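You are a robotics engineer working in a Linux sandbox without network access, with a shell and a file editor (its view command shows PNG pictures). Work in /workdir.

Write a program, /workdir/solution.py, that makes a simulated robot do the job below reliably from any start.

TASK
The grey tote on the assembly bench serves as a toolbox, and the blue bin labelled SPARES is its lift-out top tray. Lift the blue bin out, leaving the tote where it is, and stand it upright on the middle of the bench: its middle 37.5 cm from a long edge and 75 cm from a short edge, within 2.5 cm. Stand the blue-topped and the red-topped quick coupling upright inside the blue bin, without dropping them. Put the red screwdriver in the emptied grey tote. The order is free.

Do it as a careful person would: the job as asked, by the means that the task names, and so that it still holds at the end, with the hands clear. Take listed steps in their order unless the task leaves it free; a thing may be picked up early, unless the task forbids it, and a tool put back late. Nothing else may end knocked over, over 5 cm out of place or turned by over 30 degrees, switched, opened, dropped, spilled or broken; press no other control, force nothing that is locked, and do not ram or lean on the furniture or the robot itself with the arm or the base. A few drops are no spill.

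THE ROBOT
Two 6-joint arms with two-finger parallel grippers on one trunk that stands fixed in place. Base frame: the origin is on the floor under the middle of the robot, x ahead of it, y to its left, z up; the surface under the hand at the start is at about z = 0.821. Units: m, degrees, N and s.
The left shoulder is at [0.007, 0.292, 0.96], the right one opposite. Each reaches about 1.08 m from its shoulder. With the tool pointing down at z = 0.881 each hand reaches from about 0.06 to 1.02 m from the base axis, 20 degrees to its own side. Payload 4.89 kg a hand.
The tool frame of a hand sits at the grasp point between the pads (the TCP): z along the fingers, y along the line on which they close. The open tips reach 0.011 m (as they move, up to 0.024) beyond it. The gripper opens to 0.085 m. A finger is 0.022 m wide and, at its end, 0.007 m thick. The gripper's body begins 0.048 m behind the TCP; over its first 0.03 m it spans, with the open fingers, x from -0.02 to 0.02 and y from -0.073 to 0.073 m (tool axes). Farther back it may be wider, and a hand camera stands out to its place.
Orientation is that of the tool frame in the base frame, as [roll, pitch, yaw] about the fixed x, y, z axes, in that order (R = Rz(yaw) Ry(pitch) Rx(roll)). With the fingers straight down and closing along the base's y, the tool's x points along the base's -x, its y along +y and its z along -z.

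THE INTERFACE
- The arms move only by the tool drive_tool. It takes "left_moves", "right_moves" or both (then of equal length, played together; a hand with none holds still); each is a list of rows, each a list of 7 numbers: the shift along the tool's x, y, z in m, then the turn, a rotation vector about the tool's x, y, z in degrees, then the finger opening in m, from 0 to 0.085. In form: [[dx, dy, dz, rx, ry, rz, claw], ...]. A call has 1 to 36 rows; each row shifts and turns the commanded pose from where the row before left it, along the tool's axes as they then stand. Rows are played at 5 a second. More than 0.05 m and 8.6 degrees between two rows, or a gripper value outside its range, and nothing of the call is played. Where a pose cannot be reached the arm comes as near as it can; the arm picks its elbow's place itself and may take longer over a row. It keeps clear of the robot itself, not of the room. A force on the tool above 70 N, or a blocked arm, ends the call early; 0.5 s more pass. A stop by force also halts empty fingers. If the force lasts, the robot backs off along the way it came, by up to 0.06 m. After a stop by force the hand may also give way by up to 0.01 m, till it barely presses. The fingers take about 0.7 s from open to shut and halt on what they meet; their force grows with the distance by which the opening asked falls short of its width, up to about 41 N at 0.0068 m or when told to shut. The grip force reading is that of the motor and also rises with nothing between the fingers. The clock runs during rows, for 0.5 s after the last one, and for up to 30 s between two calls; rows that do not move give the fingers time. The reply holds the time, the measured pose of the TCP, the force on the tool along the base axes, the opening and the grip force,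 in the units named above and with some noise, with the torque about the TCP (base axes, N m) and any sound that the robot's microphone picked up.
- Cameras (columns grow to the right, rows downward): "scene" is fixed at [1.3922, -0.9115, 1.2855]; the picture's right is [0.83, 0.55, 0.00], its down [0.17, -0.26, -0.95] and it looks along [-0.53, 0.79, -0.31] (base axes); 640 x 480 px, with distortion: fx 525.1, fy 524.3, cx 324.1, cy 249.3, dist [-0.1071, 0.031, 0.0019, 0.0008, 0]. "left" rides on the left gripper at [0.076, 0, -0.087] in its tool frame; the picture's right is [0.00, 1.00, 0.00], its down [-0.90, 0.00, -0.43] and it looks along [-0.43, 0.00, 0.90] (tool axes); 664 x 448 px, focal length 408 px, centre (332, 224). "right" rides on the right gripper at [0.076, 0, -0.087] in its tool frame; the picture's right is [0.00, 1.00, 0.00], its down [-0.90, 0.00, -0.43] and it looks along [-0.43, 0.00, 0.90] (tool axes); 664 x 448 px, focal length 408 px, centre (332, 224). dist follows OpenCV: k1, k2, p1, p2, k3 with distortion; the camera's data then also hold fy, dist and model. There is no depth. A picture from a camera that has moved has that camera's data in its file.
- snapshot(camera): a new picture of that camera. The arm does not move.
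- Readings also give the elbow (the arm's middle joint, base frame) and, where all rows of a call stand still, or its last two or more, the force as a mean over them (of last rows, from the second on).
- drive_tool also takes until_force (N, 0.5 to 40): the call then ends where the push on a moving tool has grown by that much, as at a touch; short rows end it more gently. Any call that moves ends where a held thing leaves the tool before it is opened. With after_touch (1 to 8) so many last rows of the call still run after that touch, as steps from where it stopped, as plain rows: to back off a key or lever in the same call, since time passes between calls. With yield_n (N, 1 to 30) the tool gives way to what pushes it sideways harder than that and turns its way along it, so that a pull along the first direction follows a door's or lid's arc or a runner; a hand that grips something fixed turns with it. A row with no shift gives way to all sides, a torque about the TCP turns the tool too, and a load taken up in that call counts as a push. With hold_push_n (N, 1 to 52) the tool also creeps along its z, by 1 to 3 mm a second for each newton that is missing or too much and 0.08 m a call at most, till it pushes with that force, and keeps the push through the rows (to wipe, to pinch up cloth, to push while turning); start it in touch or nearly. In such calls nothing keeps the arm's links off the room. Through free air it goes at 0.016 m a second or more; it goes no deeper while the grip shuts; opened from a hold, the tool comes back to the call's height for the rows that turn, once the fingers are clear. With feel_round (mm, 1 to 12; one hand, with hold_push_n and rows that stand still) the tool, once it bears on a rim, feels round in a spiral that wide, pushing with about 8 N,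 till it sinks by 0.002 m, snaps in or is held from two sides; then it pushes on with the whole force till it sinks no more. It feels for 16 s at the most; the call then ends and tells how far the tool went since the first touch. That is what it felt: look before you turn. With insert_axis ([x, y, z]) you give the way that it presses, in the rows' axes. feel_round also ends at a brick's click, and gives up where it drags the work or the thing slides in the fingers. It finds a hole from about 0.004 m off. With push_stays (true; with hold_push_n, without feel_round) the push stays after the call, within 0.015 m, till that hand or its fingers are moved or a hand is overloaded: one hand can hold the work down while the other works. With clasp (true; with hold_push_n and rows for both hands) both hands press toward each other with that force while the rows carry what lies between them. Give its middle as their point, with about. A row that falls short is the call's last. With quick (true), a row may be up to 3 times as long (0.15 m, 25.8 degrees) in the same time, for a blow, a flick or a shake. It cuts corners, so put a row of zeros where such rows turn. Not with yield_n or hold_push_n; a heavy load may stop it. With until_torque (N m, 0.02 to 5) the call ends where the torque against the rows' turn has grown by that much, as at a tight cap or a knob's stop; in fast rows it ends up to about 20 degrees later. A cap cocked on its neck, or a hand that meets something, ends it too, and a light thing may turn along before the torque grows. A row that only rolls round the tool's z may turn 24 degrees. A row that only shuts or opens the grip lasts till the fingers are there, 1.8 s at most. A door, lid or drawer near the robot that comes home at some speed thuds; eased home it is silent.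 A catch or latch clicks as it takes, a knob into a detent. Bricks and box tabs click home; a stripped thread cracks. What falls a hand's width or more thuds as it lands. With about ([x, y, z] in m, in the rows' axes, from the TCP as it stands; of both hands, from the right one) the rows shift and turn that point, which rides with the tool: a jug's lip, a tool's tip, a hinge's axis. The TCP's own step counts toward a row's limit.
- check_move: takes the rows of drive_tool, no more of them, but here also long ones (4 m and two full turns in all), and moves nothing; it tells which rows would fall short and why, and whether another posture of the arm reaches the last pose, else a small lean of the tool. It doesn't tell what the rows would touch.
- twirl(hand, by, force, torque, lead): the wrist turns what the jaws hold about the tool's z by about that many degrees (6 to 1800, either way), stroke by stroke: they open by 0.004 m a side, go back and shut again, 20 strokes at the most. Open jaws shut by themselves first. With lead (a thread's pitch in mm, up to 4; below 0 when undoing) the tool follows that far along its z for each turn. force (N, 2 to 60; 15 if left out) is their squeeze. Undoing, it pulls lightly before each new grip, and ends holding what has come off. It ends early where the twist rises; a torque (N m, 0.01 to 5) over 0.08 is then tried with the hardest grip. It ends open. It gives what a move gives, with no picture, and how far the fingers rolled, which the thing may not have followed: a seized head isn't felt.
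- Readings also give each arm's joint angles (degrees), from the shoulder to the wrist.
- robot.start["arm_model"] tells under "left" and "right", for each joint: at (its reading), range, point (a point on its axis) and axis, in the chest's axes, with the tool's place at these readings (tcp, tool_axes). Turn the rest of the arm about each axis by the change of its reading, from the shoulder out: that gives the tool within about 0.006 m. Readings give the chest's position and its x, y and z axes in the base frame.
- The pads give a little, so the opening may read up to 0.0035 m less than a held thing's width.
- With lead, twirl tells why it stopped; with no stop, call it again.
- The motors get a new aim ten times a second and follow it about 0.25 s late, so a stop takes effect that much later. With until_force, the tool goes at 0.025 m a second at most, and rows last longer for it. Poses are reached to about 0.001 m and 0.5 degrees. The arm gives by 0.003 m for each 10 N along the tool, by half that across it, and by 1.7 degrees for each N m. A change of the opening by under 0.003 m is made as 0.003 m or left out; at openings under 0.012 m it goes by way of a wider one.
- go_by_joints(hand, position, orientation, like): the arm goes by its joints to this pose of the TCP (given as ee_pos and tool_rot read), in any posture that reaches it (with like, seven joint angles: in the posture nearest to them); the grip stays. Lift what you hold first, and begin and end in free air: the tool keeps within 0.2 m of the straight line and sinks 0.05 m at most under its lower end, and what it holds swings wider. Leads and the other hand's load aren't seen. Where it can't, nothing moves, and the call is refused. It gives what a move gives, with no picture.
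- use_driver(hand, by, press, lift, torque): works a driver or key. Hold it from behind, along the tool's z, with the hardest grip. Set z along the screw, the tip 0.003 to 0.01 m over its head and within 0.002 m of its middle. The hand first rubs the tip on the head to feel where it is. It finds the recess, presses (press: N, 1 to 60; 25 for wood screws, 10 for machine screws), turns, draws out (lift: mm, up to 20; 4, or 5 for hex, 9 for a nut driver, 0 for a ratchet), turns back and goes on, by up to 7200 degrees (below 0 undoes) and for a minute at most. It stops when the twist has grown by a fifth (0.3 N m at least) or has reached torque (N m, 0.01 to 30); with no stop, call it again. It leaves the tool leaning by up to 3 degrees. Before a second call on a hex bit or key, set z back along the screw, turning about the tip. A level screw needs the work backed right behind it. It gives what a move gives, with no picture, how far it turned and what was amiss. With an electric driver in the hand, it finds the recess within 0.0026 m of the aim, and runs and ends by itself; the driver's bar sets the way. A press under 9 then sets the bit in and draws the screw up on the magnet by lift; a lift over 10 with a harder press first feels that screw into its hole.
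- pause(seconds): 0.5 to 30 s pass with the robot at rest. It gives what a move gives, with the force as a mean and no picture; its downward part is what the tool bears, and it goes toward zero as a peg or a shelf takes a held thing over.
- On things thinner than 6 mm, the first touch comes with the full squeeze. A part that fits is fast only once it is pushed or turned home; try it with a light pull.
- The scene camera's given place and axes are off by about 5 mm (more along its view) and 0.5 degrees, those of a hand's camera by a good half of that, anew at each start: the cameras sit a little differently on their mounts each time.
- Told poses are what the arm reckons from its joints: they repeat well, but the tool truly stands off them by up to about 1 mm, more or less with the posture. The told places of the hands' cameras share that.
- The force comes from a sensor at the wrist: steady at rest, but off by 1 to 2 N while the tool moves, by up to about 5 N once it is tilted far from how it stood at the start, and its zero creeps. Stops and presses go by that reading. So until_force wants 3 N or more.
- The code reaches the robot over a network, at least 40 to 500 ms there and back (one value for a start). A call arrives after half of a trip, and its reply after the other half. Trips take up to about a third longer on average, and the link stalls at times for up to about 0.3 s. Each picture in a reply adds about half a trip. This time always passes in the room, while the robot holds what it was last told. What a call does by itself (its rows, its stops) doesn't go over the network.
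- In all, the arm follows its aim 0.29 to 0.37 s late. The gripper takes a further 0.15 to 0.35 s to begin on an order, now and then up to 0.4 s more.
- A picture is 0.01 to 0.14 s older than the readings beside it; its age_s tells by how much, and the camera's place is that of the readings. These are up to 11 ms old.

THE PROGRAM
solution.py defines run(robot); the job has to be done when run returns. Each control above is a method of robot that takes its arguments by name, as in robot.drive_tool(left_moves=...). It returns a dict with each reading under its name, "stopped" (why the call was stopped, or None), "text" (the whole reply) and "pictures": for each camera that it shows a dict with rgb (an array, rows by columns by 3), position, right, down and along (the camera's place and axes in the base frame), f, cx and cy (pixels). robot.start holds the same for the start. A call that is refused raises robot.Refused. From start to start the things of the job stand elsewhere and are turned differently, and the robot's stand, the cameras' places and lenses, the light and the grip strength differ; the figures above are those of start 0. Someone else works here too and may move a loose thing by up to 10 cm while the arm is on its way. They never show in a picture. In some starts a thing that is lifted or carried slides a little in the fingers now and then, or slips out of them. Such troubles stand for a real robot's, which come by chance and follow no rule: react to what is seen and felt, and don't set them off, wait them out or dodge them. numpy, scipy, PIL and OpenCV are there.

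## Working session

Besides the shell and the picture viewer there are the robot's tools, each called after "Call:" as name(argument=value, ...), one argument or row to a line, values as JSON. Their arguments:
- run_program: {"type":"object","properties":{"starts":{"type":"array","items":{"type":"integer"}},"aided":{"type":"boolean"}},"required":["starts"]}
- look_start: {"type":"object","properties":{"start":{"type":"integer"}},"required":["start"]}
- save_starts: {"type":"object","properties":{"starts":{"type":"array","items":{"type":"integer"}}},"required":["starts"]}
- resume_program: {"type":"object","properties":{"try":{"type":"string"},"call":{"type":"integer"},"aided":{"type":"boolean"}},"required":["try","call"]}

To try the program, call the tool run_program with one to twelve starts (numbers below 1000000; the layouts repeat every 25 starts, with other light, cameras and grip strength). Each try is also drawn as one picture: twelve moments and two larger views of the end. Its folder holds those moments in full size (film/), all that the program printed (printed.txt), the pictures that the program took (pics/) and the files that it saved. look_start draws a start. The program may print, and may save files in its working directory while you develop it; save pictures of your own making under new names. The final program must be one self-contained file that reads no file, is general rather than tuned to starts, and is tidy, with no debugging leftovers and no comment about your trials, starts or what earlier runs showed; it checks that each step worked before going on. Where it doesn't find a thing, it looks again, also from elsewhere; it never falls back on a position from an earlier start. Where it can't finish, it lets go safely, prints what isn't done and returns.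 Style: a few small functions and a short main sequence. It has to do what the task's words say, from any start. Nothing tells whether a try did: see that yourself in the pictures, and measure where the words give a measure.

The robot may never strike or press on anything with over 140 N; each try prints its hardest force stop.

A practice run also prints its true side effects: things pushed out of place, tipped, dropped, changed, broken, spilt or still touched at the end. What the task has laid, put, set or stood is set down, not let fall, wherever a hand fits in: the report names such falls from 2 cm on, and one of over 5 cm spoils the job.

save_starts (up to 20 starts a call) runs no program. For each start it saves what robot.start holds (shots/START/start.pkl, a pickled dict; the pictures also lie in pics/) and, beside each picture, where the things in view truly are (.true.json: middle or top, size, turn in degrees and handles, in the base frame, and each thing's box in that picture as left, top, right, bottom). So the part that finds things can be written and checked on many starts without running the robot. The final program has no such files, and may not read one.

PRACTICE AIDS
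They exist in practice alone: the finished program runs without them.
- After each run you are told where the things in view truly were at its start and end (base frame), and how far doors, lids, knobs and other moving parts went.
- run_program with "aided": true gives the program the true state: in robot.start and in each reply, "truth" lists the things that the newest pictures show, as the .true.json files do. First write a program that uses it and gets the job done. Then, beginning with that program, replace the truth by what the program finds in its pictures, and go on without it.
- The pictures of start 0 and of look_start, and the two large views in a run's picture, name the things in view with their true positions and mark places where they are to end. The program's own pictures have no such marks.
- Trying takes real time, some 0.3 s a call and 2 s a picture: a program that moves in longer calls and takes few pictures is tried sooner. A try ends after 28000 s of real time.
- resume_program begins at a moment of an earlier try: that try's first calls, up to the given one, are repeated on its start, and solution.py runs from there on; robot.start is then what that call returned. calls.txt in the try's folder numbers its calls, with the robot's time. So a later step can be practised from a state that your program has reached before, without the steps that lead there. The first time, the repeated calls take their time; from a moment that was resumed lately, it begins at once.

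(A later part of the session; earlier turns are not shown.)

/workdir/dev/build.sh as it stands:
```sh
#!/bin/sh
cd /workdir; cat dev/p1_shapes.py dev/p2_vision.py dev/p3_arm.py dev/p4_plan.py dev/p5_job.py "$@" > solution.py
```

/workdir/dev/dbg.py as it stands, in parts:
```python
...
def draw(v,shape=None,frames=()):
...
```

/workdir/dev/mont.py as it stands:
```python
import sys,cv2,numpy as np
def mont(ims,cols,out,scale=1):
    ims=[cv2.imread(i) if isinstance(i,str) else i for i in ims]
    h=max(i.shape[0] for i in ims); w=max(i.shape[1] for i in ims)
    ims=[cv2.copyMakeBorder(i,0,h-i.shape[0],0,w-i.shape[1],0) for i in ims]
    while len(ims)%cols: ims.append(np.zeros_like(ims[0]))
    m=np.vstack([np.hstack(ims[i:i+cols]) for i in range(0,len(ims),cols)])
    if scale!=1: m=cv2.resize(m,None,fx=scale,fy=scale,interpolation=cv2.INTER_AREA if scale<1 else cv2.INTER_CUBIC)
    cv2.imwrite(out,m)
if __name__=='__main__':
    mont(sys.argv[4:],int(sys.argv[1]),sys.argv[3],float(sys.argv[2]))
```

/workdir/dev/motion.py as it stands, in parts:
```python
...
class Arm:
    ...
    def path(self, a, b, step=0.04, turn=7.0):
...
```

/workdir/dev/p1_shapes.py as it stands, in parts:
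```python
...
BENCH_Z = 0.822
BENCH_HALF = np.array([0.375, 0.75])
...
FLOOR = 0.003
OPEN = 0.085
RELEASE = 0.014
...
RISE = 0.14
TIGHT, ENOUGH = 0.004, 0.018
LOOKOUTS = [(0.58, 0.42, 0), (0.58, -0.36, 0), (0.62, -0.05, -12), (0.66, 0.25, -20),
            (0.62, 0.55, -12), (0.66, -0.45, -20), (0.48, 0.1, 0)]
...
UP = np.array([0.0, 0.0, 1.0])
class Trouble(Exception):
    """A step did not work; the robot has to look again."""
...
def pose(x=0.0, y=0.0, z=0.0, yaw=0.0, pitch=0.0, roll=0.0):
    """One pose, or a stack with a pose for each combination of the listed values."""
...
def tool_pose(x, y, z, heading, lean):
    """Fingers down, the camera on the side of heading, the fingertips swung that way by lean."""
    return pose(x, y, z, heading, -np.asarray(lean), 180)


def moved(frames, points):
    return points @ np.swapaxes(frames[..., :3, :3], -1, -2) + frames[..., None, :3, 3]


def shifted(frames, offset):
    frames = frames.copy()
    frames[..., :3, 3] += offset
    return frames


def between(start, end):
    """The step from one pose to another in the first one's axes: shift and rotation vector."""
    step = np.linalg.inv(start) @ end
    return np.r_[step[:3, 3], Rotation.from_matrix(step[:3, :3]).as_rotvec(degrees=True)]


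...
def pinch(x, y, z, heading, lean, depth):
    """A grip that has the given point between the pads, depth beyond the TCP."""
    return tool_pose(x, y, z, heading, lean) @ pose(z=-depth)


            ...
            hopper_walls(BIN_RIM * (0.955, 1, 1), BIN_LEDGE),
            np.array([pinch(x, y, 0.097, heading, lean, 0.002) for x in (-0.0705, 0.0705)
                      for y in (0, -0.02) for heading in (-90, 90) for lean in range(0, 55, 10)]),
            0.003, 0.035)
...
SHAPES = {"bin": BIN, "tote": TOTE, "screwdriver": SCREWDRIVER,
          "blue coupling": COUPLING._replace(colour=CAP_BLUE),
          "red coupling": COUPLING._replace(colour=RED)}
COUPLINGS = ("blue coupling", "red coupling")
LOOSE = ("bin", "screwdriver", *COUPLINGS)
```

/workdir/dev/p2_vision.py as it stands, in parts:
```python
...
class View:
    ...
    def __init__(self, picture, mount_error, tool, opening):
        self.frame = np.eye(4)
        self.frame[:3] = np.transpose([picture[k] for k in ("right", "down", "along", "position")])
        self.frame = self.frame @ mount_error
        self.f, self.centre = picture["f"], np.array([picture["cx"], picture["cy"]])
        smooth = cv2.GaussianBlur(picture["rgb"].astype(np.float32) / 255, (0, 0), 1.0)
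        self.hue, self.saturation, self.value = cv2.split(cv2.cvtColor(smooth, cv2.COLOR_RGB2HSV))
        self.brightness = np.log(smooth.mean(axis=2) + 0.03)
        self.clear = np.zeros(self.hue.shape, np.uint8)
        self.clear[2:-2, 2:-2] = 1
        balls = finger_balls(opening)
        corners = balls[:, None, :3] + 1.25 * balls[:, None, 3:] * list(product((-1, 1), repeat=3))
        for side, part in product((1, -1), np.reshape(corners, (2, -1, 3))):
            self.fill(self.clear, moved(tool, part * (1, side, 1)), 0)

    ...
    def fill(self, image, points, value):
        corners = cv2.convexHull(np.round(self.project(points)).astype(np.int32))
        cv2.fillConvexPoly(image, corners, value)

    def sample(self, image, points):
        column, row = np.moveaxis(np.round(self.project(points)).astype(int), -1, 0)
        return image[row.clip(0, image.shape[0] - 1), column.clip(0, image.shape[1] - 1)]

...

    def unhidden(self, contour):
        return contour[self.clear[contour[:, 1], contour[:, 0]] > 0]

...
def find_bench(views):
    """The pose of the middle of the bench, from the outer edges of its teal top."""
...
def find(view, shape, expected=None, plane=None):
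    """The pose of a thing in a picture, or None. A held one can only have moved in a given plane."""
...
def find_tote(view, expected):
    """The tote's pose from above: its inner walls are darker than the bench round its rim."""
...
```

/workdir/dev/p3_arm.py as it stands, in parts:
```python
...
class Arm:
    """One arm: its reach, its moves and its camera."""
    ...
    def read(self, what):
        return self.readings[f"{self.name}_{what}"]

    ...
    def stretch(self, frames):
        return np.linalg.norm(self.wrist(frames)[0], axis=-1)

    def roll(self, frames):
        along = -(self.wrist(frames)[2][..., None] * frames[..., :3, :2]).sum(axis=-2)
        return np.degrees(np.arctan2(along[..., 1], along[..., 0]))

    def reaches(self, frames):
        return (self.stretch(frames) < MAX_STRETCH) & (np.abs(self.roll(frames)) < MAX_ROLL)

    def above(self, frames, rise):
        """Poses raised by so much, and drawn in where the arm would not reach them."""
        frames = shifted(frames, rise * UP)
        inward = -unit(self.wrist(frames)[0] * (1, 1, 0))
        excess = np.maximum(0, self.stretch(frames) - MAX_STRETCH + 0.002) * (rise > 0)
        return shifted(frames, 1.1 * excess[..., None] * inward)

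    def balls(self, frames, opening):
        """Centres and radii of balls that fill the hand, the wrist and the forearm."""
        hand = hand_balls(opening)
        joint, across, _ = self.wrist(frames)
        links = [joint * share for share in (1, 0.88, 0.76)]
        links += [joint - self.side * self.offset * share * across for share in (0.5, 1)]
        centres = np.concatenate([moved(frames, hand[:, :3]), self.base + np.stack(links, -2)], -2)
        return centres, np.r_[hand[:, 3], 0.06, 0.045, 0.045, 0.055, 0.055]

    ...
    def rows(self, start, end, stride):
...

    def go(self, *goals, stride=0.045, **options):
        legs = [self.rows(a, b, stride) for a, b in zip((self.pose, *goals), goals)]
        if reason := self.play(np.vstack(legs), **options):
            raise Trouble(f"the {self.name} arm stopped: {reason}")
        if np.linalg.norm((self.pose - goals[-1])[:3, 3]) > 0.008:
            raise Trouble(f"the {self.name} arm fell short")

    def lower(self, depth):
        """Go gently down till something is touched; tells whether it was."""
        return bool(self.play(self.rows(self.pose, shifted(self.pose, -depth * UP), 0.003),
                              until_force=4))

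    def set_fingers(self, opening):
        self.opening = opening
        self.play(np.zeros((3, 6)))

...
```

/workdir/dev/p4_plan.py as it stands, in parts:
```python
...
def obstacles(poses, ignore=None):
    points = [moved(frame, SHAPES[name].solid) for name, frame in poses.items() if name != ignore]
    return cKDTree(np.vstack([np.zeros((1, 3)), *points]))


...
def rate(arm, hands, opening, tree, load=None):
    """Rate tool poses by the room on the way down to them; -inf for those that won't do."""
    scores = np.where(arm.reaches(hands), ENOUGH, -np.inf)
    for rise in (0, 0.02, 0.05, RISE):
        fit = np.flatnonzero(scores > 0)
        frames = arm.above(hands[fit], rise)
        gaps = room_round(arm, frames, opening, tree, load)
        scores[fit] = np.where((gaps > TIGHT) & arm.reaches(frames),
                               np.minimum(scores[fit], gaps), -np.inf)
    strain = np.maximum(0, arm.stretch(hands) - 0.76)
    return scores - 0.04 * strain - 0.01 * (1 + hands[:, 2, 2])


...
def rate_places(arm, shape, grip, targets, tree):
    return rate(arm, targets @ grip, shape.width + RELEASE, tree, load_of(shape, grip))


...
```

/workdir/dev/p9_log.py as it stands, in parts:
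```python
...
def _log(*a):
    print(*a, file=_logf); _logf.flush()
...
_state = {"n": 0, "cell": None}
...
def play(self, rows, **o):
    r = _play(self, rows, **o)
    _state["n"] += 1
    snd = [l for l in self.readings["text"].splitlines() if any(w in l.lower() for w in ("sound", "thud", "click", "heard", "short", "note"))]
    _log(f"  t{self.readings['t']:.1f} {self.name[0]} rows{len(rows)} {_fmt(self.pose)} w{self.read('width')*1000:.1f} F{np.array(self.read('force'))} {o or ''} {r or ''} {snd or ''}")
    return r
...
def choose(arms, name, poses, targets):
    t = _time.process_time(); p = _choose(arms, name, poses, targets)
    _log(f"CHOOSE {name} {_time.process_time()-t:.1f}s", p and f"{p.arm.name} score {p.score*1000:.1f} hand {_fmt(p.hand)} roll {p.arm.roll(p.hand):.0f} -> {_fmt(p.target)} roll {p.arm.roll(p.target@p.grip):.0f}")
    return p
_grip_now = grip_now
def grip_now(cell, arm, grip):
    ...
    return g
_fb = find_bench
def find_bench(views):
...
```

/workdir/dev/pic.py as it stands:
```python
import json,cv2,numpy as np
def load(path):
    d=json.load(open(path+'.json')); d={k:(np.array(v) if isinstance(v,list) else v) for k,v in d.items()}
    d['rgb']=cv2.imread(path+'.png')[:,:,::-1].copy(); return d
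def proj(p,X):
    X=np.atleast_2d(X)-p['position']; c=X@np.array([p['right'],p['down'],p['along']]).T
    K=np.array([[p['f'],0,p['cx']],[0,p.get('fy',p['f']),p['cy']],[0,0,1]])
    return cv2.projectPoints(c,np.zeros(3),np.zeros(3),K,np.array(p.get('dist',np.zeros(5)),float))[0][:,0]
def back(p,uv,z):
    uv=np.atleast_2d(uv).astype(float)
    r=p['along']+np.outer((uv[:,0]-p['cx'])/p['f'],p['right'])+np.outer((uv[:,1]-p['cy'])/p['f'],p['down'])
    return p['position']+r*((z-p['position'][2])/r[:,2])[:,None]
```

```bash
cd /workdir && python3 - <<'E'
s=open('dev/p1_shapes.py').read()
s=s.replace("""            np.array([pinch(x, y, 0.097, heading, lean, 0.002) for x in (-0.0705, 0.0705)
                      for y in (0, -0.02) for heading in (-90, 90) for lean in range(0, 55, 10)]),""",
"""            np.array([pinch(x, 0, 0.093, heading, lean, 0.005) for x in (-0.0705, 0.0705)
                      for heading in (-90, 90) for lean in range(0, 55, 10)]),""")
s=s.replace("TIGHT, ENOUGH","TRIES, ROUNDS = 4, 3\nTIGHT, ENOUGH")
open('dev/p1_shapes.py','w').write(s)
s=open('dev/p3_arm.py').read()
s=s.replace('''    def balls(self, frames, opening):''','''    def viewpoint(self, point):
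        """A pose within reach from which the camera looks down on a point as steeply as it can."""
        frames = tool_pose(*point, range(0, 360, 10), range(0, 65, 5)) @ pose(0.09, 0, -0.24)
        costs = (frames[:, 2, :3] @ (-0.43, 0, 0.9) + 1e-3 * np.maximum(150, abs(self.roll(frames)))
                 + 1e-4 * abs(self.roll(frames) - self.roll(self.pose)))
        return frames[np.where(self.reaches(frames), costs, self.stretch(frames)).argmin()]

    def balls(self, frames, opening):''')
open('dev/p3_arm.py','w').write(s)
s=open('dev/p4_plan.py').read()
s=s.replace("""    strain = np.maximum(0, arm.stretch(hands) - 0.76)
    return scores - 0.04 * strain - 0.01 * (1 + hands[:, 2, 2])""","""    strain = (0.04 * np.maximum(0, arm.stretch(hands) - 0.76)
              + 1e-4 * np.maximum(0, np.abs(arm.roll(hands)) - 160))
    return scores - strain - 0.01 * (1 + hands[:, 2, 2])""")
open('dev/p4_plan.py','w').write(s)
s=open('dev/p2_vision.py').read()
s=s.replace('''    def unhidden(self, contour):''','''    def hide(self, points):
        self.fill(self.clear, points, 0)

    def unhidden(self, contour):''').replace("self.fill(self.clear, moved(tool, part * (1, side, 1)), 0)","self.hide(moved(tool, part * (1, side, 1)))")
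open('dev/p2_vision.py','w').write(s)
E
cat > dev/p5_job.py <<'E'
# What the robot knows

def extent(name, frame):
    points = moved(frame, SHAPES[name].solid)
    return np.r_[points.min(axis=0), points.max(axis=0)]


def inside(poses, name, container):
    if name not in poses or container not in poses:
        return False
    points = moved(np.linalg.inv(poses[container]) @ poses[name], SHAPES[name].solid)[:, :2]
    return bool((np.abs(points) < SHAPES[container].solid[:, :2].max(axis=0) + 0.008).all())


class Cell:
    """The two arms, and what their cameras have shown of the bench."""

    def __init__(self, robot):
        self.arms = self.left, self.right = Arm(robot, "left"), Arm(robot, "right")
        self.faults = (Trouble, robot.Refused)
        self.arm = self.left
        self.bench = None
        self.poses = {}
        self.held = self.grip = None

    def use(self, arm):
        """Give one arm the bench to itself."""
        (self.right if arm is self.left else self.left).park()
        self.arm = arm
        return arm

    def take_in(self, view, focus=None):
        """Update the poses from a picture; gives the names of the things that it shows."""
        poses, seen = self.poses, set()
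        for name in (name for name in LOOSE if name != self.held):
            shape = SHAPES[name]
            frame = find(view, shape, poses.get(name))
            if frame is None or (np.abs(between(self.bench, frame)[:2]) > BENCH_HALF).any():
                continue
            in_view = view.sample(view.clear, moved(frame, np.vstack(shape.outline))).mean()
            if name == focus or in_view > 0.7:
                poses[name] = frame
                if name == "bin":
                    poses.setdefault("tote", frame @ pose(y=-0.004))
                raised = any(inside(poses, name, box) for box in ("tote", "bin") if box != name)
                frame[2, 3] += BENCH_Z + FLOOR * raised - extent(name, frame)[2]
                seen.add(name)
        if focus == "tote" and (frame := find_tote(view, poses["tote"])) is not None:
            poses["tote"] = frame
            seen.add("tote")
        return seen

    def look_down_on(self, name):
        """Look at a thing from above with the arm in use; gives the names of the things seen."""
        self.arm.opening = OPEN
        self.arm.go(self.arm.viewpoint(self.poses[name][:3, 3] + 0.05 * UP))
        return self.take_in(self.arm.look(), name)

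    def confirm(self, name, tolerance):
        """Check that a thing is where it was; gives the small shift that the closer look shows."""
        before = self.poses[name]
        if name not in self.take_in(self.arm.look(), name):
            raise Trouble(f"the {name} is not where it was")
        if np.abs(extent(name, self.poses[name]) - extent(name, before)).max() > tolerance:
            raise Trouble(f"the {name} has moved")
        return (self.poses[name] - before)[:3, 3]

    def survey(self):
        """Find the bench and every loose thing afresh, from as many places as it takes."""
        views, seen = [], set()
        for x, y, lean in LOOKOUTS:
            arm = self.use(self.left if y > 0 else self.right)
            arm.opening = OPEN
            arm.go(tool_pose(x, y, 1.3, 180, lean))
            views.append(arm.look())
            if self.bench is None:
                self.bench = find_bench(views)
                fresh = views
            else:
                fresh = views[-1:]
            if self.bench is not None:
                seen.update(*map(self.take_in, fresh))
            if len(views) == 2 and "tote" in self.poses:
                seen.update(self.look_down_on("tote"))
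                if not inside(self.poses, "bin", "tote") and "bin" in self.poses:
                    seen.update(self.look_down_on("bin"))
            if seen >= set(LOOSE):
                break
        for name in set(LOOSE) - seen:
            self.poses.pop(name, None)


# Picking and placing

def pick(cell, name, targets):
    """Take a thing with a grip that also suits one of the targets; gives that target."""
    def planned(arms):
        plan = choose(arms, name, cell.poses, targets())
        if plan is None:
            raise Trouble(f"no way to move the {name}")
        return plan

    shape = SHAPES[name]
    arm = cell.use(planned(cell.arms).arm)
    if name not in cell.look_down_on(name):
        raise Trouble(f"the {name} is not where it was")
    plan = planned([arm])
    arm.opening = shape.opening
    arm.go(arm.above(plan.hand, RISE))
    arm.go(arm.above(plan.hand, 0.05), until_force=8)
    hand = shifted(plan.hand, cell.confirm(name, 0.01))
    arm.go(arm.above(hand, 0.02), hand, until_force=8)
    cell.confirm(name, 0.008)
    arm.set_fingers(0)
    if not arm.holds(shape):
        raise Trouble(f"the fingers missed the {name}")
    cell.held, cell.grip = name, plan.grip
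    arm.rise(hand)
    return plan.target


def check_grip(cell, focus=None):
    """Look at the thing in the hand, which may have slid between the pads, and at what is below."""
    arm, shape = cell.arm, SHAPES[cell.held]
    view = arm.look()
    frame = find(view, shape, arm.pose @ np.linalg.inv(cell.grip), arm.pose @ pose(roll=90))
    if frame is None or not arm.holds(shape):
        raise Trouble(f"the {cell.held} is not in the hand")
    _log_grip(cell, np.linalg.inv(frame) @ arm.pose)
    view.hide(moved(frame, shape.solid))
    cell.take_in(view, focus)


def best_place(cell, places):
    arm = cell.arm
    scores = rate_places(arm, SHAPES[cell.held], cell.grip, places, obstacles(cell.poses, cell.held))
    scores -= 1e-5 * np.abs(arm.roll(places @ cell.grip) - arm.roll(arm.pose))
    if scores.max() == -np.inf:
        raise Trouble(f"no room for the {cell.held}")
    return places[scores.argmax()]


def put(cell, target, targets, container=None):
    """Carry the held thing to the best target, lower it till it bears, let go and look."""
    arm, name = cell.arm, cell.held
    check_grip(cell)
    arm.go(arm.above(target @ cell.grip, RISE), stride=0.03)
    check_grip(cell, container)
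    target = best_place(cell, targets())
    hand = target @ cell.grip
    arm.go(arm.above(hand, RISE))
    arm.go(arm.above(hand, 0.05), arm.above(hand, 0.025), until_force=8)
    check_grip(cell)
    if not arm.lower(arm.above(hand, 0.02), hand, shifted(hand, -0.012 * UP)):
        raise Trouble(f"the {name} did not come to rest")
    cell.poses[name], cell.held = target, None
    arm.set_fingers(SHAPES[name].width + RELEASE)
    arm.rise(hand)
    if name not in cell.look_down_on(container or name):
        raise Trouble(f"the {name} is not where it was put")


def move(cell, name, targets, container=None):
    put(cell, pick(cell, name, targets), targets, container)


def let_go(cell):
    """Bring the arm in use clear of everything, with an empty hand."""
    arm = cell.arm
    if cell.held and arm.holds(SHAPES[cell.held]):
        arm.rise(arm.pose)
        put(cell, best_place(cell, spare_places(cell, cell.held)), lambda: spare_places(cell, cell.held))
    cell.held = None
    arm.set_fingers(min(OPEN, max(arm.opening, arm.read("width") + RELEASE)))
    if arm.pose[2, 3] < BENCH_Z + 0.2:
        arm.rise(arm.pose)


# The job

def middle_places(cell):
    """The middle of the bench, with the bin's low front turned a little towards the robot."""
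    return cell.bench @ pose(yaw=[-25, -28])


def spare_places(cell, name):
    """Places along the near side of the bench, where both arms can reach."""
    return cell.bench @ pose([-0.3, -0.24], np.arange(-0.15, 0.3, 0.05), 0, range(0, 360, 15))


def tote_places(cell):
    return cell.poses["tote"] @ pose(0, [-0.01, 0.01], FLOOR, [0, 180, 15, 195, -15, 165])


def bin_places(cell, name):
    """Places on the bin's floor; the first coupling leaves the front to the second."""
    first = not any(inside(cell.poses, other, "bin") for other in COUPLINGS if other != name)
    return cell.poses["bin"] @ pose(np.arange(-0.04, 0.041, 0.01),
                                    np.arange(0.005 if first else -0.065, 0.07, 0.01),
                                    FLOOR, range(0, 360, 10))


def in_place(cell, name):
    if name not in cell.poses:
        return False
    if name == "bin":
        return np.linalg.norm((cell.poses[name] - cell.bench)[:2, 3]) < 0.015
    if name == "screwdriver":
        return inside(cell.poses, name, "tote") and not inside(cell.poses, "bin", "tote")
    return inside(cell.poses, name, "bin") and cell.poses[name][2, 2] > 0.9


def needs(cell, *names):
    for name in names:
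        if name not in cell.poses:
            raise Trouble(f"can't find the {name}")


def lift_bin_out(cell):
    needs(cell, "bin")
    if not in_place(cell, "bin"):
        move(cell, "bin", lambda: middle_places(cell))


def stow_screwdriver(cell):
    needs(cell, "screwdriver", "tote")
    if not in_place(cell, "screwdriver"):
        move(cell, "screwdriver", lambda: tote_places(cell), "tote")


def load_coupling(cell, name):
    needs(cell, name, "bin")
    if not in_place(cell, name):
        move(cell, name, lambda: bin_places(cell, name), "bin")


def persist(cell, step, *arguments):
    """Try a step; after any trouble, free the hand, look round and try it again."""
    for attempt in range(TRIES):
        try:
            if attempt:
                cell.survey()
            return step(cell, *arguments)
        except cell.faults as trouble:
            print(f"Trouble: {trouble}.")
            let_go(cell)


def run(robot):
    cell = Cell(robot)
    persist(cell, Cell.survey)
    for _ in range(ROUNDS):
        persist(cell, lift_bin_out)
        if in_place(cell, "bin"):
            persist(cell, stow_screwdriver)
            for name in COUPLINGS:
                persist(cell, load_coupling, name)
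        persist(cell, Cell.survey)
        undone = [name for name in LOOSE if not in_place(cell, name)]
        if not undone:
            break
    cell.arm.park()
    print("Not in place: " + ", ".join(undone) if undone else "The job is done.")
E
python3 - <<'E'
s=open('/workdir/dev/p3_arm.py').read()
s=s.replace('''    def lower(self, depth):
        """Go gently down till something is touched; tells whether it was."""
        return bool(self.play(self.rows(self.pose, shifted(self.pose, -depth * UP), 0.003),
                              until_force=4))
''','''    def lower(self, *goals):
        """Go on gently till something is touched; tells whether it was."""
        return bool(self.play(self.path(goals, 0.003), until_force=4))

    def rise(self, hand):
        """Go back up the way that leads down to a pose."""
        self.go(*[self.above(hand, rise) for rise in (0.02, 0.05, RISE)], stride=0.015)

    def park(self):
        if np.linalg.norm((self.pose - self.parking)[:3, 3]) > 0.01:
            self.go(self.parking)

    def holds(self, shape):
        return abs(self.read("width") - shape.width) < min(0.008, 0.6 * shape.width)
''')
s=s.replace('''    def go(self, *goals, stride=0.045, **options):
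        legs = [self.rows(a, b, stride) for a, b in zip((self.pose, *goals), goals)]
        if reason := self.play(np.vstack(legs), **options):''','''    def path(self, goals, stride):
        return np.vstack([self.rows(a, b, stride) for a, b in zip((self.pose, *goals), goals)])

    def go(self, *goals, stride=0.045, **options):
        if reason := self.play(self.path(goals, stride), **options):''')
open('/workdir/dev/p3_arm.py','w').write(s)
s=open('/workdir/dev/p9_log.py').read()
a=s.index("_grip_now = grip_now"); b=s.index("_fb = find_bench")
s=s[:a]+'''def _log_grip(cell, g):
    e = between(np.eye(4), np.linalg.inv(g) @ cell.grip)
    _log(f"  INHAND {cell.held} shift {e[:3]*1000} turn {e[3:]}")
_print = print
def print(*a, **k):
    if not k: _log("PRINT", *a)
    _print(*a, **k)
_look = Arm.look
def look(self):
    _state["pics"] = _state.get("pics", 0) + 1
    v = _look(self); _log(f"  PIC {_state['pics']} {self.name} w {self.read('width'):.4f}"); return v
Arm.look = look
'''+s[b:]
s=s.replace("{o or ''} {r or ''} {snd or ''}","{'UF' if o else ''} {(r or '')[:70]} {snd or ''}")
open('/workdir/dev/p9_log.py','w').write(s)
E
dev/build.sh dev/p9_log.py
```

```text
(no output)
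```

Call:
run_program(
  starts=[0],
)

```text
start 0: the program ran to its end; ended at 216 s after 99 calls; force stops 0; side effects: none; picture: runs/010_start0/film.png
truly, at the start (base frame, m): picking bin middle [0.875, -0.367, 0.882], turned 0.0 degrees; left assembly bench top [0.925, 0.0, 0.822], turned 0.0 degrees; quick coupling middle [0.665, 0.288, 0.853], turned -77.0 degrees; quick coupling middle [0.777, 0.331, 0.853], turned -61.0 degrees; insulated screwdriver middle [0.732, 0.073, 0.836], turned -5.0 degrees; picking bin middle [0.875, -0.371, 0.867], turned 0.0 degrees
truly, at the end (base frame, m): picking bin middle [0.928, 0.005, 0.879], turned -24.0 degrees; left assembly bench top [0.925, 0.0, 0.822], turned 0.0 degrees; quick coupling middle [0.919, 0.01, 0.856], turned -91.0 degrees; spares bin in trolley slot 12 top [0.928, 0.004, 0.825], turned -24.0 degrees; quick coupling middle [0.936, -0.05, 0.856], turned -84.0 degrees; insulated screwdriver middle [0.881, -0.361, 0.839], turned -15.0 degrees; kit 4417 bin top [0.875, -0.372, 0.825], turned 0.0 degrees
The job is done.
```

```bash
cd /workdir && grep -v "PIC\|  t[0-9]" runs/010_start0/log.txt | cut -c1-190; grep "stopped" runs/010_start0/log.txt; python3 dev/mont.py 6 0.4 pics/a.png $(ls runs/010_start0/pics/*.png | tail -n +13)
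```

```text
BENCH None
BENCH [926.7   2.5 822. ] rpy[0.  0.  0.3]
  LOOK(None) 0.3s blue coupling [664.5 289.1 822. ] 1; red coupling [776.2 332.3 822. ] 0; screwdriver [731.5  75.5 822. ] -5
  LOOK(None) 0.3s bin [ 884.6 -370.8  825. ] -0; screwdriver [739.5  72.5 822. ] -4
  LOOK(tote) 0.2s bin [ 875.4 -367.   825. ] -0; tote [ 876.6 -369.3  822. ] -0
CHOOSE bin 0.1s right score 33.6 hand [ 804.9 -368.5  922.7] rpy[180.  -20.   89.9] roll -77 -> [926.7   2.5 822. ] rpy[  0.    0.  -24.7] roll -134
  LOOK(bin) 0.1s bin [ 875.  -366.7  825. ] -0
CHOOSE bin 0.1s right score 33.6 hand [ 804.5 -368.2  922.7] rpy[180.  -20.   89.8] roll -77 -> [926.7   2.5 822. ] rpy[  0.    0.  -24.7] roll -134
  LOOK(bin) 0.0s bin [ 875.4 -369.7  825. ] -0
  LOOK(bin) 0.0s bin [ 875.4 -369.7  825. ] 0
  INHAND bin shift [-2.5 -0.   6. ] turn [-0.  -2.7  0. ]
  LOOK(None) 0.0s 
  INHAND bin shift [-14.1   0.    5.8] turn [-0.  -5.7  0. ]
  LOOK(None) 0.1s screwdriver [731.   71.9 822. ] -5
  INHAND bin shift [-14.7   0.    2.9] turn [-0.  -4.3  0. ]
  LOOK(None) 0.3s 
  LOOK(bin) 0.3s bin [927.5   3.  822. ] -25; screwdriver [730.8  71.6 822. ] -5
CHOOSE screwdriver 0.2s right score 35.3 hand [683.2  75.4 850.5] rpy[180.  -10.  175.4] roll -31 -> [ 876.7 -359.3  825. ] rpy[  0.    0.  -15.5] roll -10
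  LOOK(screwdriver) 0.2s blue coupling [665.9 286.2 822. ] 1; screwdriver [730.9  71.3 822. ] -5
CHOOSE screwdriver 0.1s right score 35.3 hand [683.3  75.3 850.5] rpy[180.  -10.  175.2] roll -32 -> [ 876.7 -359.3  825. ] rpy[  0.    0.  -15.5] roll -10
  LOOK(screwdriver) 0.3s screwdriver [731.9  73.3 822. ] -5
  LOOK(screwdriver) 0.2s screwdriver [731.6  73.5 822. ] -5
  INHAND screwdriver shift [-0.7 -0.   1.6] turn [-0.   0.9  0. ]
  LOOK(None) 0.0s 
  INHAND screwdriver shift [-0.6 -0.   1.2] turn [-0.   2.3  0. ]
  LOOK(tote) 0.1s tote [ 881.6 -371.3  822. ] 0
  INHAND screwdriver shift [-0.6 -0.   0.9] turn [-0.   2.3  0. ]
  LOOK(None) 0.0s 
  LOOK(tote) 0.2s screwdriver [ 881.  -363.9  825. ] -15; tote [ 874.6 -371.8  822. ] -0
CHOOSE blue coupling 4.1s left score 32.0 hand [663.4 287.  886.7] rpy[180.  -15.  -19.2] roll 159 -> [920.5  11.8 825. ] rpy[  0.    0.  -34.6] roll 162
  LOOK(blue coupling) 0.3s blue coupling [666.4 288.6 822. ] 1; red coupling [778.4 331.8 822. ] 1
CHOOSE blue coupling 2.4s left score 32.0 hand [663.9 289.5 886.7] rpy[180.  -15.  -19.2] roll 159 -> [920.5  11.8 825. ] rpy[  0.    0.  -34.6] roll 162
  LOOK(blue coupling) 0.4s blue coupling [664.1 286.2 822. ] 1; red coupling [776.2 329.1 822. ] 1
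  LOOK(blue coupling) 0.1s blue coupling [664.1 286.2 822. ] 1
  INHAND blue coupling shift [-1.4 -0.   3.1] turn [ 0.  -0.4 -0. ]
  LOOK(None) 0.3s red coupling [776.4 328.7 822. ] 1
  INHAND blue coupling shift [-6.3  0.   7.6] turn [ 0.  -1.9 -0. ]
  LOOK(bin) 0.1s bin [926.2   2.9 822. ] -24
  INHAND blue coupling shift [-4.5 -0.   5. ] turn [ 0.  -1.7 -0. ]
  LOOK(None) 0.0s 
  LOOK(bin) 0.4s bin [927.2   2.7 822. ] -24; blue coupling [918.1   8.6 825. ] -34
CHOOSE red coupling 5.8s left score 26.4 hand [772.5 330.1 886.1] rpy[180.  -25.  -19.4] roll 155 -> [940.2 -41.6 825. ] rpy[  0.    0.  -44.2] roll 155
  LOOK(red coupling) 0.1s red coupling [776.4 328.8 822. ] 1
CHOOSE red coupling 3.4s left score 26.4 hand [772.4 330.2 886.1] rpy[180.  -25.  -19.4] roll 155 -> [940.2 -41.6 825. ] rpy[  0.    0.  -44.2] roll 155
  LOOK(red coupling) 0.3s red coupling [776.2 329.  822. ] 1
  LOOK(red coupling) 0.4s red coupling [776.2 329.5 822. ] 0
  INHAND red coupling shift [-1.8 -0.   3.5] turn [ 0.  -0.9  0. ]
  LOOK(None) 0.0s 
  INHAND red coupling shift [-1.2  0.   2.9] turn [ 0.  -0.4  0. ]
  LOOK(bin) 0.1s bin [926.7   4.5 822. ] -24
  INHAND red coupling shift [-1.3  0.   2.5] turn [-0.  -0.4  0. ]
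  LOOK(None) 0.1s 
  LOOK(bin) 0.4s bin [927.1   2.7 822. ] -24; blue coupling [918.1   8.3 825. ] -34; red coupling [935.6 -52.8 825. ] -44
  LOOK(None) 0.2s red coupling [937.4 -50.2 825. ] 3
  LOOK(None) 0.2s screwdriver [ 890.5 -363.1  825. ] -15
  LOOK(tote) 0.2s screwdriver [ 880.7 -358.8  825. ] -15; tote [ 876.6 -369.3  822. ] -0
  LOOK(bin) 0.4s bin [927.    4.6 822. ] -24; blue coupling [917.3  10.4 825. ] -34; red coupling [934.9 -50.2 825. ] 3
PRINT The job is done.
  t46.5 r rows14 [862.1  30.2 919.7] rpy[179.8 -20.   65.7] w3.0 F[ 0.1 -1.2  0.7] UF stopped in row 12 (right hand): the force on the tool changed by as mu 
  t86.8 r rows14 [ 835.3 -349.2  853.9] rpy[-179.7  -10.   165. ] w31.4 F[-0.6 -0.7  1.5] UF stopped in row 11 (right hand): the force on the tool changed by as mu 
  t141.0 l rows14 [917.   12.7 889.8] rpy[-180.   -14.7  -34.2] w37.4 F[-0.1 -0.1  0.9] UF stopped in row 12 (left hand): the force on the tool changed by as muc 
  t188.3 l rows14 [933.2 -45.7 889.2] rpy[-179.9  -25.2  -44. ] w36.3 F[1.5 0.5 1.5] UF stopped in row 12 (left hand): the force on the tool changed by as muc 
```

View /workdir/pics/a.png

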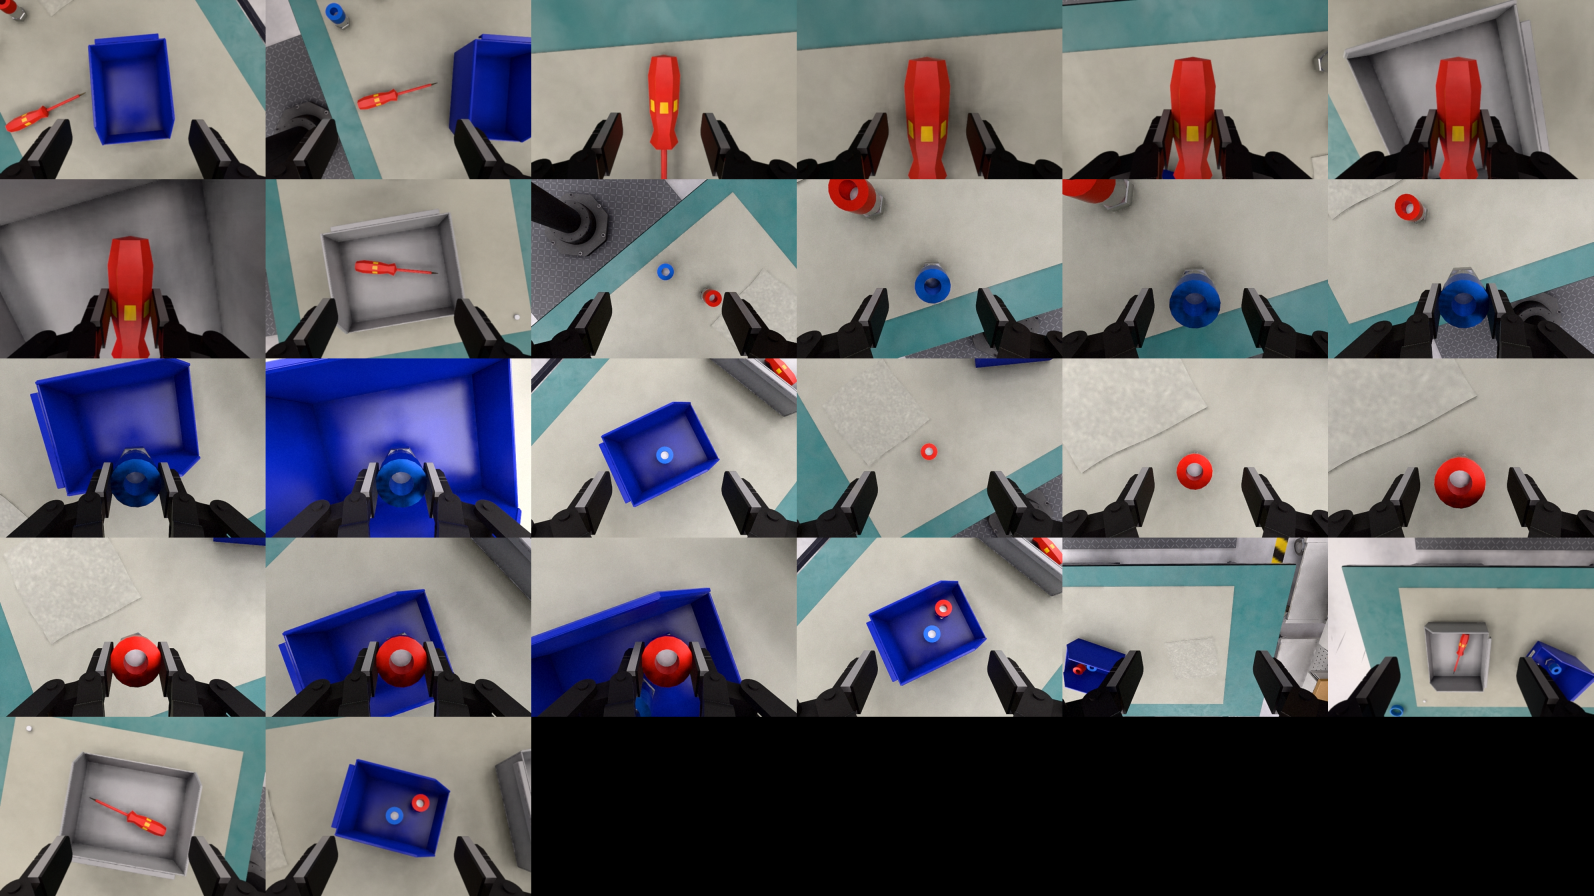

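Call:
run_program(
  starts=[1,2,3,4,5,6],
)

```text
start 1: the program crashed; ended at 127 s after 61 calls; force stops 0; side effects: coupling is still touched; picture: runs/011_start1/film.png
truly, at the start (base frame, m): picking bin middle [0.884, -0.291, 0.882], turned 0.0 degrees; left assembly bench top [0.975, 0.0, 0.822], turned 0.0 degrees; quick coupling middle [0.786, 0.371, 0.853], turned -72.0 degrees; spares bin in trolley slot 12 top [0.884, -0.292, 0.828], turned 0.0 degrees; quick coupling middle [0.802, 0.055, 0.853], turned -156.0 degrees; insulated screwdriver middle [0.736, 0.072, 0.836], turned -96.0 degrees; kit 4417 bin top [0.884, -0.296, 0.825], turned 0.0 degrees
truly, at the end (base frame, m): picking bin middle [0.977, 0.007, 0.879], turned -28.0 degrees; left assembly bench top [0.975, 0.0, 0.822], turned 0.0 degrees; quick coupling middle [0.785, 0.369, 1.132], turned -72.0 degrees; spares bin in trolley slot 12 top [0.977, 0.006, 0.825], turned -28.0 degrees; quick coupling middle [0.802, 0.055, 0.853], turned -156.0 degrees; insulated screwdriver middle [0.887, -0.305, 0.839], turned -166.0 degrees; kit 4417 bin top [0.884, -0.296, 0.825], turned 0.0 degrees; mat wipe middle [0.982, 0.403, 0.823], its own corners [[0.897, 0.287, 0.823], [1.092, 0.316, 0.823], [1.064, 0.512, 0.823], [0.869, 0.484, 0.823]], 100% lying open
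Trouble: the blue coupling is not in the hand.
Traceback (most recent call last):
  File "solution.py", line 819, in persist
    return step(cell, *arguments)
  File "solution.py", line 810, in load_coupling
    move(cell, name, lambda: bin_places(cell, name), "bin")
    ~~~~^^^^^^^^^^^^^^^^^^^^^^^^^^^^^^^^^^^^^^^^^^^^^^^^^^^
  File "solution.py", line 740, in move
    put(cell, pick(cell, name, targets), targets, container)
    ~~~^^^^^^^^^^^^^^^^^^^^^^^^^^^^^^^^^^^^^^^^^^^^^^^^^^^^^
  File "solution.py", line 722, in put
    check_grip(cell)
    ~~~~~~~~~~^^^^^^
  File "solution.py", line 704, in check_grip
    raise Trouble(f"the {cell.held} is not in the hand")
<run_path>.Trouble: the blue coupling is not in the hand

During handling of the above exception, another exception occurred:

Traceback (most recent call last):
  File "solution.py", line 833, in run
    persist(cell, load_coupling, name)
    ~~~~~~~^^^^^^^^^^^^^^^^^^^^^^^^^^^
  File "solution.py", line 822, in persist
    let_go(cell)
    ~~~~~~^^^^^^
  File "solution.py", line 748, in let_go
    put(cell, best_place(cell, spare_places(cell, cell.held)), lambda: spare_places(cell, cell.held))
    ~~~^^^^^^^^^^^^^^^^^^^^^^^^^^^^^^^^^^^^^^^^^^^^^^^^^^^^^^^^^^^^^^^^^^^^^^^^^^^^^^^^^^^^^^^^^^^^^^
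  File "solution.py", line 722, in put
    check_grip(cell)
    ~~~~~~~~~~^^^^^^
  File "solution.py", line 704, in check_grip
    raise Trouble(f"the {cell.held} is not in the hand")
<run_path>.Trouble: the blue coupling is not in the hand

start 2: the program crashed; ended at 229 s after 98 calls; force stops 0; side effects: coupling is still touched; picture: runs/011_start2/film.png
truly, at the start (base frame, m): picking bin middle [0.925, -0.241, 0.882], turned 0.0 degrees; left assembly bench top [0.925, 0.05, 0.822], turned 0.0 degrees; quick coupling middle [0.675, 0.339, 0.853], turned 9.0 degrees; quick coupling middle [0.713, 0.441, 0.853], turned 74.0 degrees; insulated screwdriver middle [0.679, 0.191, 0.836], turned -82.0 degrees
truly, at the end (base frame, m): picking bin middle [0.927, 0.05, 0.879], turned -25.0 degrees; left assembly bench top [0.925, 0.05, 0.822], turned 0.0 degrees; quick coupling middle [0.853, 0.073, 1.134], turned -8.0 degrees; spares bin in trolley slot 12 top [0.926, 0.049, 0.825], turned -25.0 degrees; quick coupling middle [0.713, 0.441, 0.853], turned 74.0 degrees; insulated screwdriver middle [0.929, -0.251, 0.839], turned -170.0 degrees; kit 4417 bin top [0.925, -0.246, 0.825], turned 0.0 degrees; picking bin middle [0.925, -0.245, 0.867], turned 0.0 degrees
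Trouble: the blue coupling is not in the hand.
Trouble: the blue coupling is not in the hand.
Traceback (most recent call last):
  File "solution.py", line 819, in persist
    return step(cell, *arguments)
  File "solution.py", line 810, in load_coupling
    move(cell, name, lambda: bin_places(cell, name), "bin")
    ~~~~^^^^^^^^^^^^^^^^^^^^^^^^^^^^^^^^^^^^^^^^^^^^^^^^^^^
  File "solution.py", line 740, in move
    put(cell, pick(cell, name, targets), targets, container)
    ~~~^^^^^^^^^^^^^^^^^^^^^^^^^^^^^^^^^^^^^^^^^^^^^^^^^^^^^
  File "solution.py", line 724, in put
    check_grip(cell, container)
    ~~~~~~~~~~^^^^^^^^^^^^^^^^^
  File "solution.py", line 704, in check_grip
    raise Trouble(f"the {cell.held} is not in the hand")
<run_path>.Trouble: the blue coupling is not in the hand

During handling of the above exception, another exception occurred:

Traceback (most recent call last):
  File "solution.py", line 833, in run
    persist(cell, load_coupling, name)
    ~~~~~~~^^^^^^^^^^^^^^^^^^^^^^^^^^^
  File "solution.py", line 822, in persist
    let_go(cell)
    ~~~~~~^^^^^^
  File "solution.py", line 748, in let_go
    put(cell, best_place(cell, spare_places(cell, cell.held)), lambda: spare_places(cell, cell.held))
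    ~~~^^^^^^^^^^^^^^^^^^^^^^^^^^^^^^^^^^^^^^^^^^^^^^^^^^^^^^^^^^^^^^^^^^^^^^^^^^^^^^^^^^^^^^^^^^^^^^
  File "solution.py", line 722, in put
    check_grip(cell)
    ~~~~~~~~~~^^^^^^
  File "solution.py", line 704, in check_grip
    raise Trouble(f"the {cell.held} is not in the hand")
<run_path>.Trouble: the blue coupling is not in the hand

start 3: the program crashed; ended at 160 s after 63 calls; force stops 0; side effects: coupling is still touched; picture: runs/011_start3/film.png
truly, at the start (base frame, m): picking bin middle [0.875, -0.326, 0.882], turned 0.0 degrees; left assembly bench top [0.925, 0.0, 0.822], turned 0.0 degrees; quick coupling middle [0.744, 0.192, 0.853], turned -153.0 degrees; spares bin in trolley slot 12 top [0.875, -0.327, 0.828], turned 0.0 degrees; quick coupling middle [0.802, -0.001, 0.853], turned 150.0 degrees; insulated screwdriver middle [0.653, -0.175, 0.836], turned -88.0 degrees
truly, at the end (base frame, m): picking bin middle [0.929, 0.008, 0.879], turned -25.0 degrees; left assembly bench top [0.925, 0.0, 0.822], turned 0.0 degrees; quick coupling middle [0.838, 0.037, 1.137], turned -159.0 degrees; spares bin in trolley slot 12 top [0.928, 0.007, 0.825], turned -25.0 degrees; quick coupling middle [0.802, -0.001, 0.853], turned 150.0 degrees; insulated screwdriver middle [0.88, -0.32, 0.839], turned -15.0 degrees; kit 4417 bin top [0.875, -0.331, 0.825], turned 0.0 degrees
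Trouble: the blue coupling is not in the hand.
Traceback (most recent call last):
  File "solution.py", line 819, in persist
    return step(cell, *arguments)
  File "solution.py", line 810, in load_coupling
    move(cell, name, lambda: bin_places(cell, name), "bin")
    ~~~~^^^^^^^^^^^^^^^^^^^^^^^^^^^^^^^^^^^^^^^^^^^^^^^^^^^
  File "solution.py", line 740, in move
    put(cell, pick(cell, name, targets), targets, container)
    ~~~^^^^^^^^^^^^^^^^^^^^^^^^^^^^^^^^^^^^^^^^^^^^^^^^^^^^^
  File "solution.py", line 724, in put
    check_grip(cell, container)
    ~~~~~~~~~~^^^^^^^^^^^^^^^^^
  File "solution.py", line 704, in check_grip
    raise Trouble(f"the {cell.held} is not in the hand")
<run_path>.Trouble: the blue coupling is not in the hand

During handling of the above exception, another exception occurred:

Traceback (most recent call last):
  File "solution.py", line 833, in run
    persist(cell, load_coupling, name)
    ~~~~~~~^^^^^^^^^^^^^^^^^^^^^^^^^^^
  File "solution.py", line 822, in persist
    let_go(cell)
    ~~~~~~^^^^^^
  File "solution.py", line 748, in let_go
    put(cell, best_place(cell, spare_places(cell, cell.held)), lambda: spare_places(cell, cell.held))
    ~~~^^^^^^^^^^^^^^^^^^^^^^^^^^^^^^^^^^^^^^^^^^^^^^^^^^^^^^^^^^^^^^^^^^^^^^^^^^^^^^^^^^^^^^^^^^^^^^
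  File "solution.py", line 722, in put
    check_grip(cell)
    ~~~~~~~~~~^^^^^^
  File "solution.py", line 704, in check_grip
    raise Trouble(f"the {cell.held} is not in the hand")
<run_path>.Trouble: the blue coupling is not in the hand

start 4: the program ran to its end; ended at 215 s after 99 calls; force stops 0; side effects: none; picture: runs/011_start4/film.png
truly, at the start (base frame, m): picking bin middle [0.931, -0.241, 0.882], turned 0.0 degrees; left assembly bench top [0.925, 0.05, 0.822], turned 0.0 degrees; quick coupling middle [0.734, 0.326, 0.853], turned 38.0 degrees; spares bin in trolley slot 12 top [0.931, -0.242, 0.828], turned 0.0 degrees; quick coupling middle [1.032, 0.303, 0.853], turned -163.0 degrees; insulated screwdriver middle [0.678, -0.104, 0.836], turned 91.0 degrees; kit 4417 bin top [0.931, -0.246, 0.825], turned 0.0 degrees; picking bin middle [0.931, -0.245, 0.867], turned 0.0 degrees
truly, at the end (base frame, m): picking bin middle [0.923, 0.049, 0.879], turned -25.0 degrees; left assembly bench top [0.925, 0.05, 0.822], turned 0.0 degrees; quick coupling middle [0.916, 0.057, 0.856], turned 23.0 degrees; spares bin in trolley slot 12 top [0.923, 0.049, 0.825], turned -25.0 degrees; quick coupling middle [0.931, -0.002, 0.856], turned 172.0 degrees; insulated screwdriver middle [0.934, -0.256, 0.839], turned 13.0 degrees; kit 4417 bin top [0.931, -0.246, 0.825], turned 0.0 degrees
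The job is done.

start 5: the program ran to its end; ended at 231 s after 99 calls; force stops 0; side effects: none; picture: runs/011_start5/film.png
truly, at the start (base frame, m): picking bin middle [0.875, -0.22, 0.882], turned 0.0 degrees; left assembly bench top [0.925, 0.1, 0.822], turned 0.0 degrees; quick coupling middle [0.663, 0.262, 0.853], turned -65.0 degrees; spares bin in trolley slot 12 top [0.875, -0.221, 0.828], turned 0.0 degrees; quick coupling middle [0.786, 0.144, 0.853], turned 43.0 degrees; insulated screwdriver middle [0.708, -0.01, 0.836], turned -19.0 degrees; kit 4417 bin top [0.875, -0.225, 0.825], turned 0.0 degrees
truly, at the end (base frame, m): picking bin middle [0.925, 0.101, 0.879], turned -25.0 degrees; left assembly bench top [0.925, 0.1, 0.822], turned 0.0 degrees; quick coupling middle [0.92, 0.111, 0.856], turned -70.0 degrees; quick coupling middle [0.914, 0.048, 0.856], turned 40.0 degrees; insulated screwdriver middle [0.878, -0.212, 0.839], turned -14.0 degrees; kit 4417 bin top [0.875, -0.225, 0.825], turned 0.0 degrees
The job is done.

start 6: the program ran to its end; ended at 312 s after 132 calls; force stops 0; side effects: none; picture: runs/011_start6/film.png
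truly, at the start (base frame, m): picking bin middle [0.875, -0.28, 0.882], turned 0.0 degrees; left assembly bench top [0.925, 0.1, 0.822], turned 0.0 degrees; quick coupling middle [0.842, 0.346, 0.853], turned 130.0 degrees; spares bin in trolley slot 12 top [0.875, -0.281, 0.828], turned 0.0 degrees; quick coupling middle [0.927, 0.259, 0.853], turned -62.0 degrees; insulated screwdriver middle [0.71, 0.208, 0.836], turned -28.0 degrees; kit 4417 bin top [0.875, -0.285, 0.825], turned 0.0 degrees
truly, at the end (base frame, m): picking bin middle [0.926, 0.101, 0.879], turned -25.0 degrees; quick coupling middle [0.921, 0.109, 0.856], turned 111.0 degrees; quick coupling middle [0.913, 0.049, 0.856], turned -51.0 degrees; insulated screwdriver middle [0.864, -0.275, 0.839], turned -15.0 degrees; kit 4417 bin top [0.875, -0.285, 0.825], turned 0.0 degrees
Trouble: the blue coupling is not in the hand.
The job is done.
```

```bash
cd /workdir && cat >> dev/dbg.py <<'E'
def logged(run):
    """(file, width, following log lines) for each picture of a run"""
    L=open(run+'/log.txt').read().split('\n'); fs=views(run); out=[]
    idx=[i for i,l in enumerate(L) if l.startswith('  PIC')]
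    for f,i,j in zip(fs,idx,idx[1:]+[len(L)]): out.append((f,float(L[i].split()[-1]),'\n'.join(L[i+1:j])))
    return out
E
cat > dev/t15.py <<'E'
from dbg import *
ims=[]
for run in ['010_start0']+[f'011_start{s}' for s in range(1,7)]:
    rows=[(f,w,t) for f,w,t in logged('runs/'+run) if .033<w<.04 and 'left' in f][:3]
    for f,w,t in rows[:3]:
        v=view(f,w); im=draw(v,SHAPES['blue coupling'])[170:420,210:460]
        h=cv2.applyColorMap(np.clip((v.hue-190)*255/60,0,255).astype(np.uint8),cv2.COLORMAP_TURBO)[170:420,210:460]
        cv2.putText(im,run[4:]+(' FAIL' if 'not in the' in t else ''),(2,14),0,.5,(0,0,255),2)
        ims+= [im,h]
    ims+=[np.zeros_like(im)]*(6-2*len(rows))
mont(ims,6,'pics/a.png',.9)
E
python3 dev/t15.py --offline
```

```text
(no output)
```

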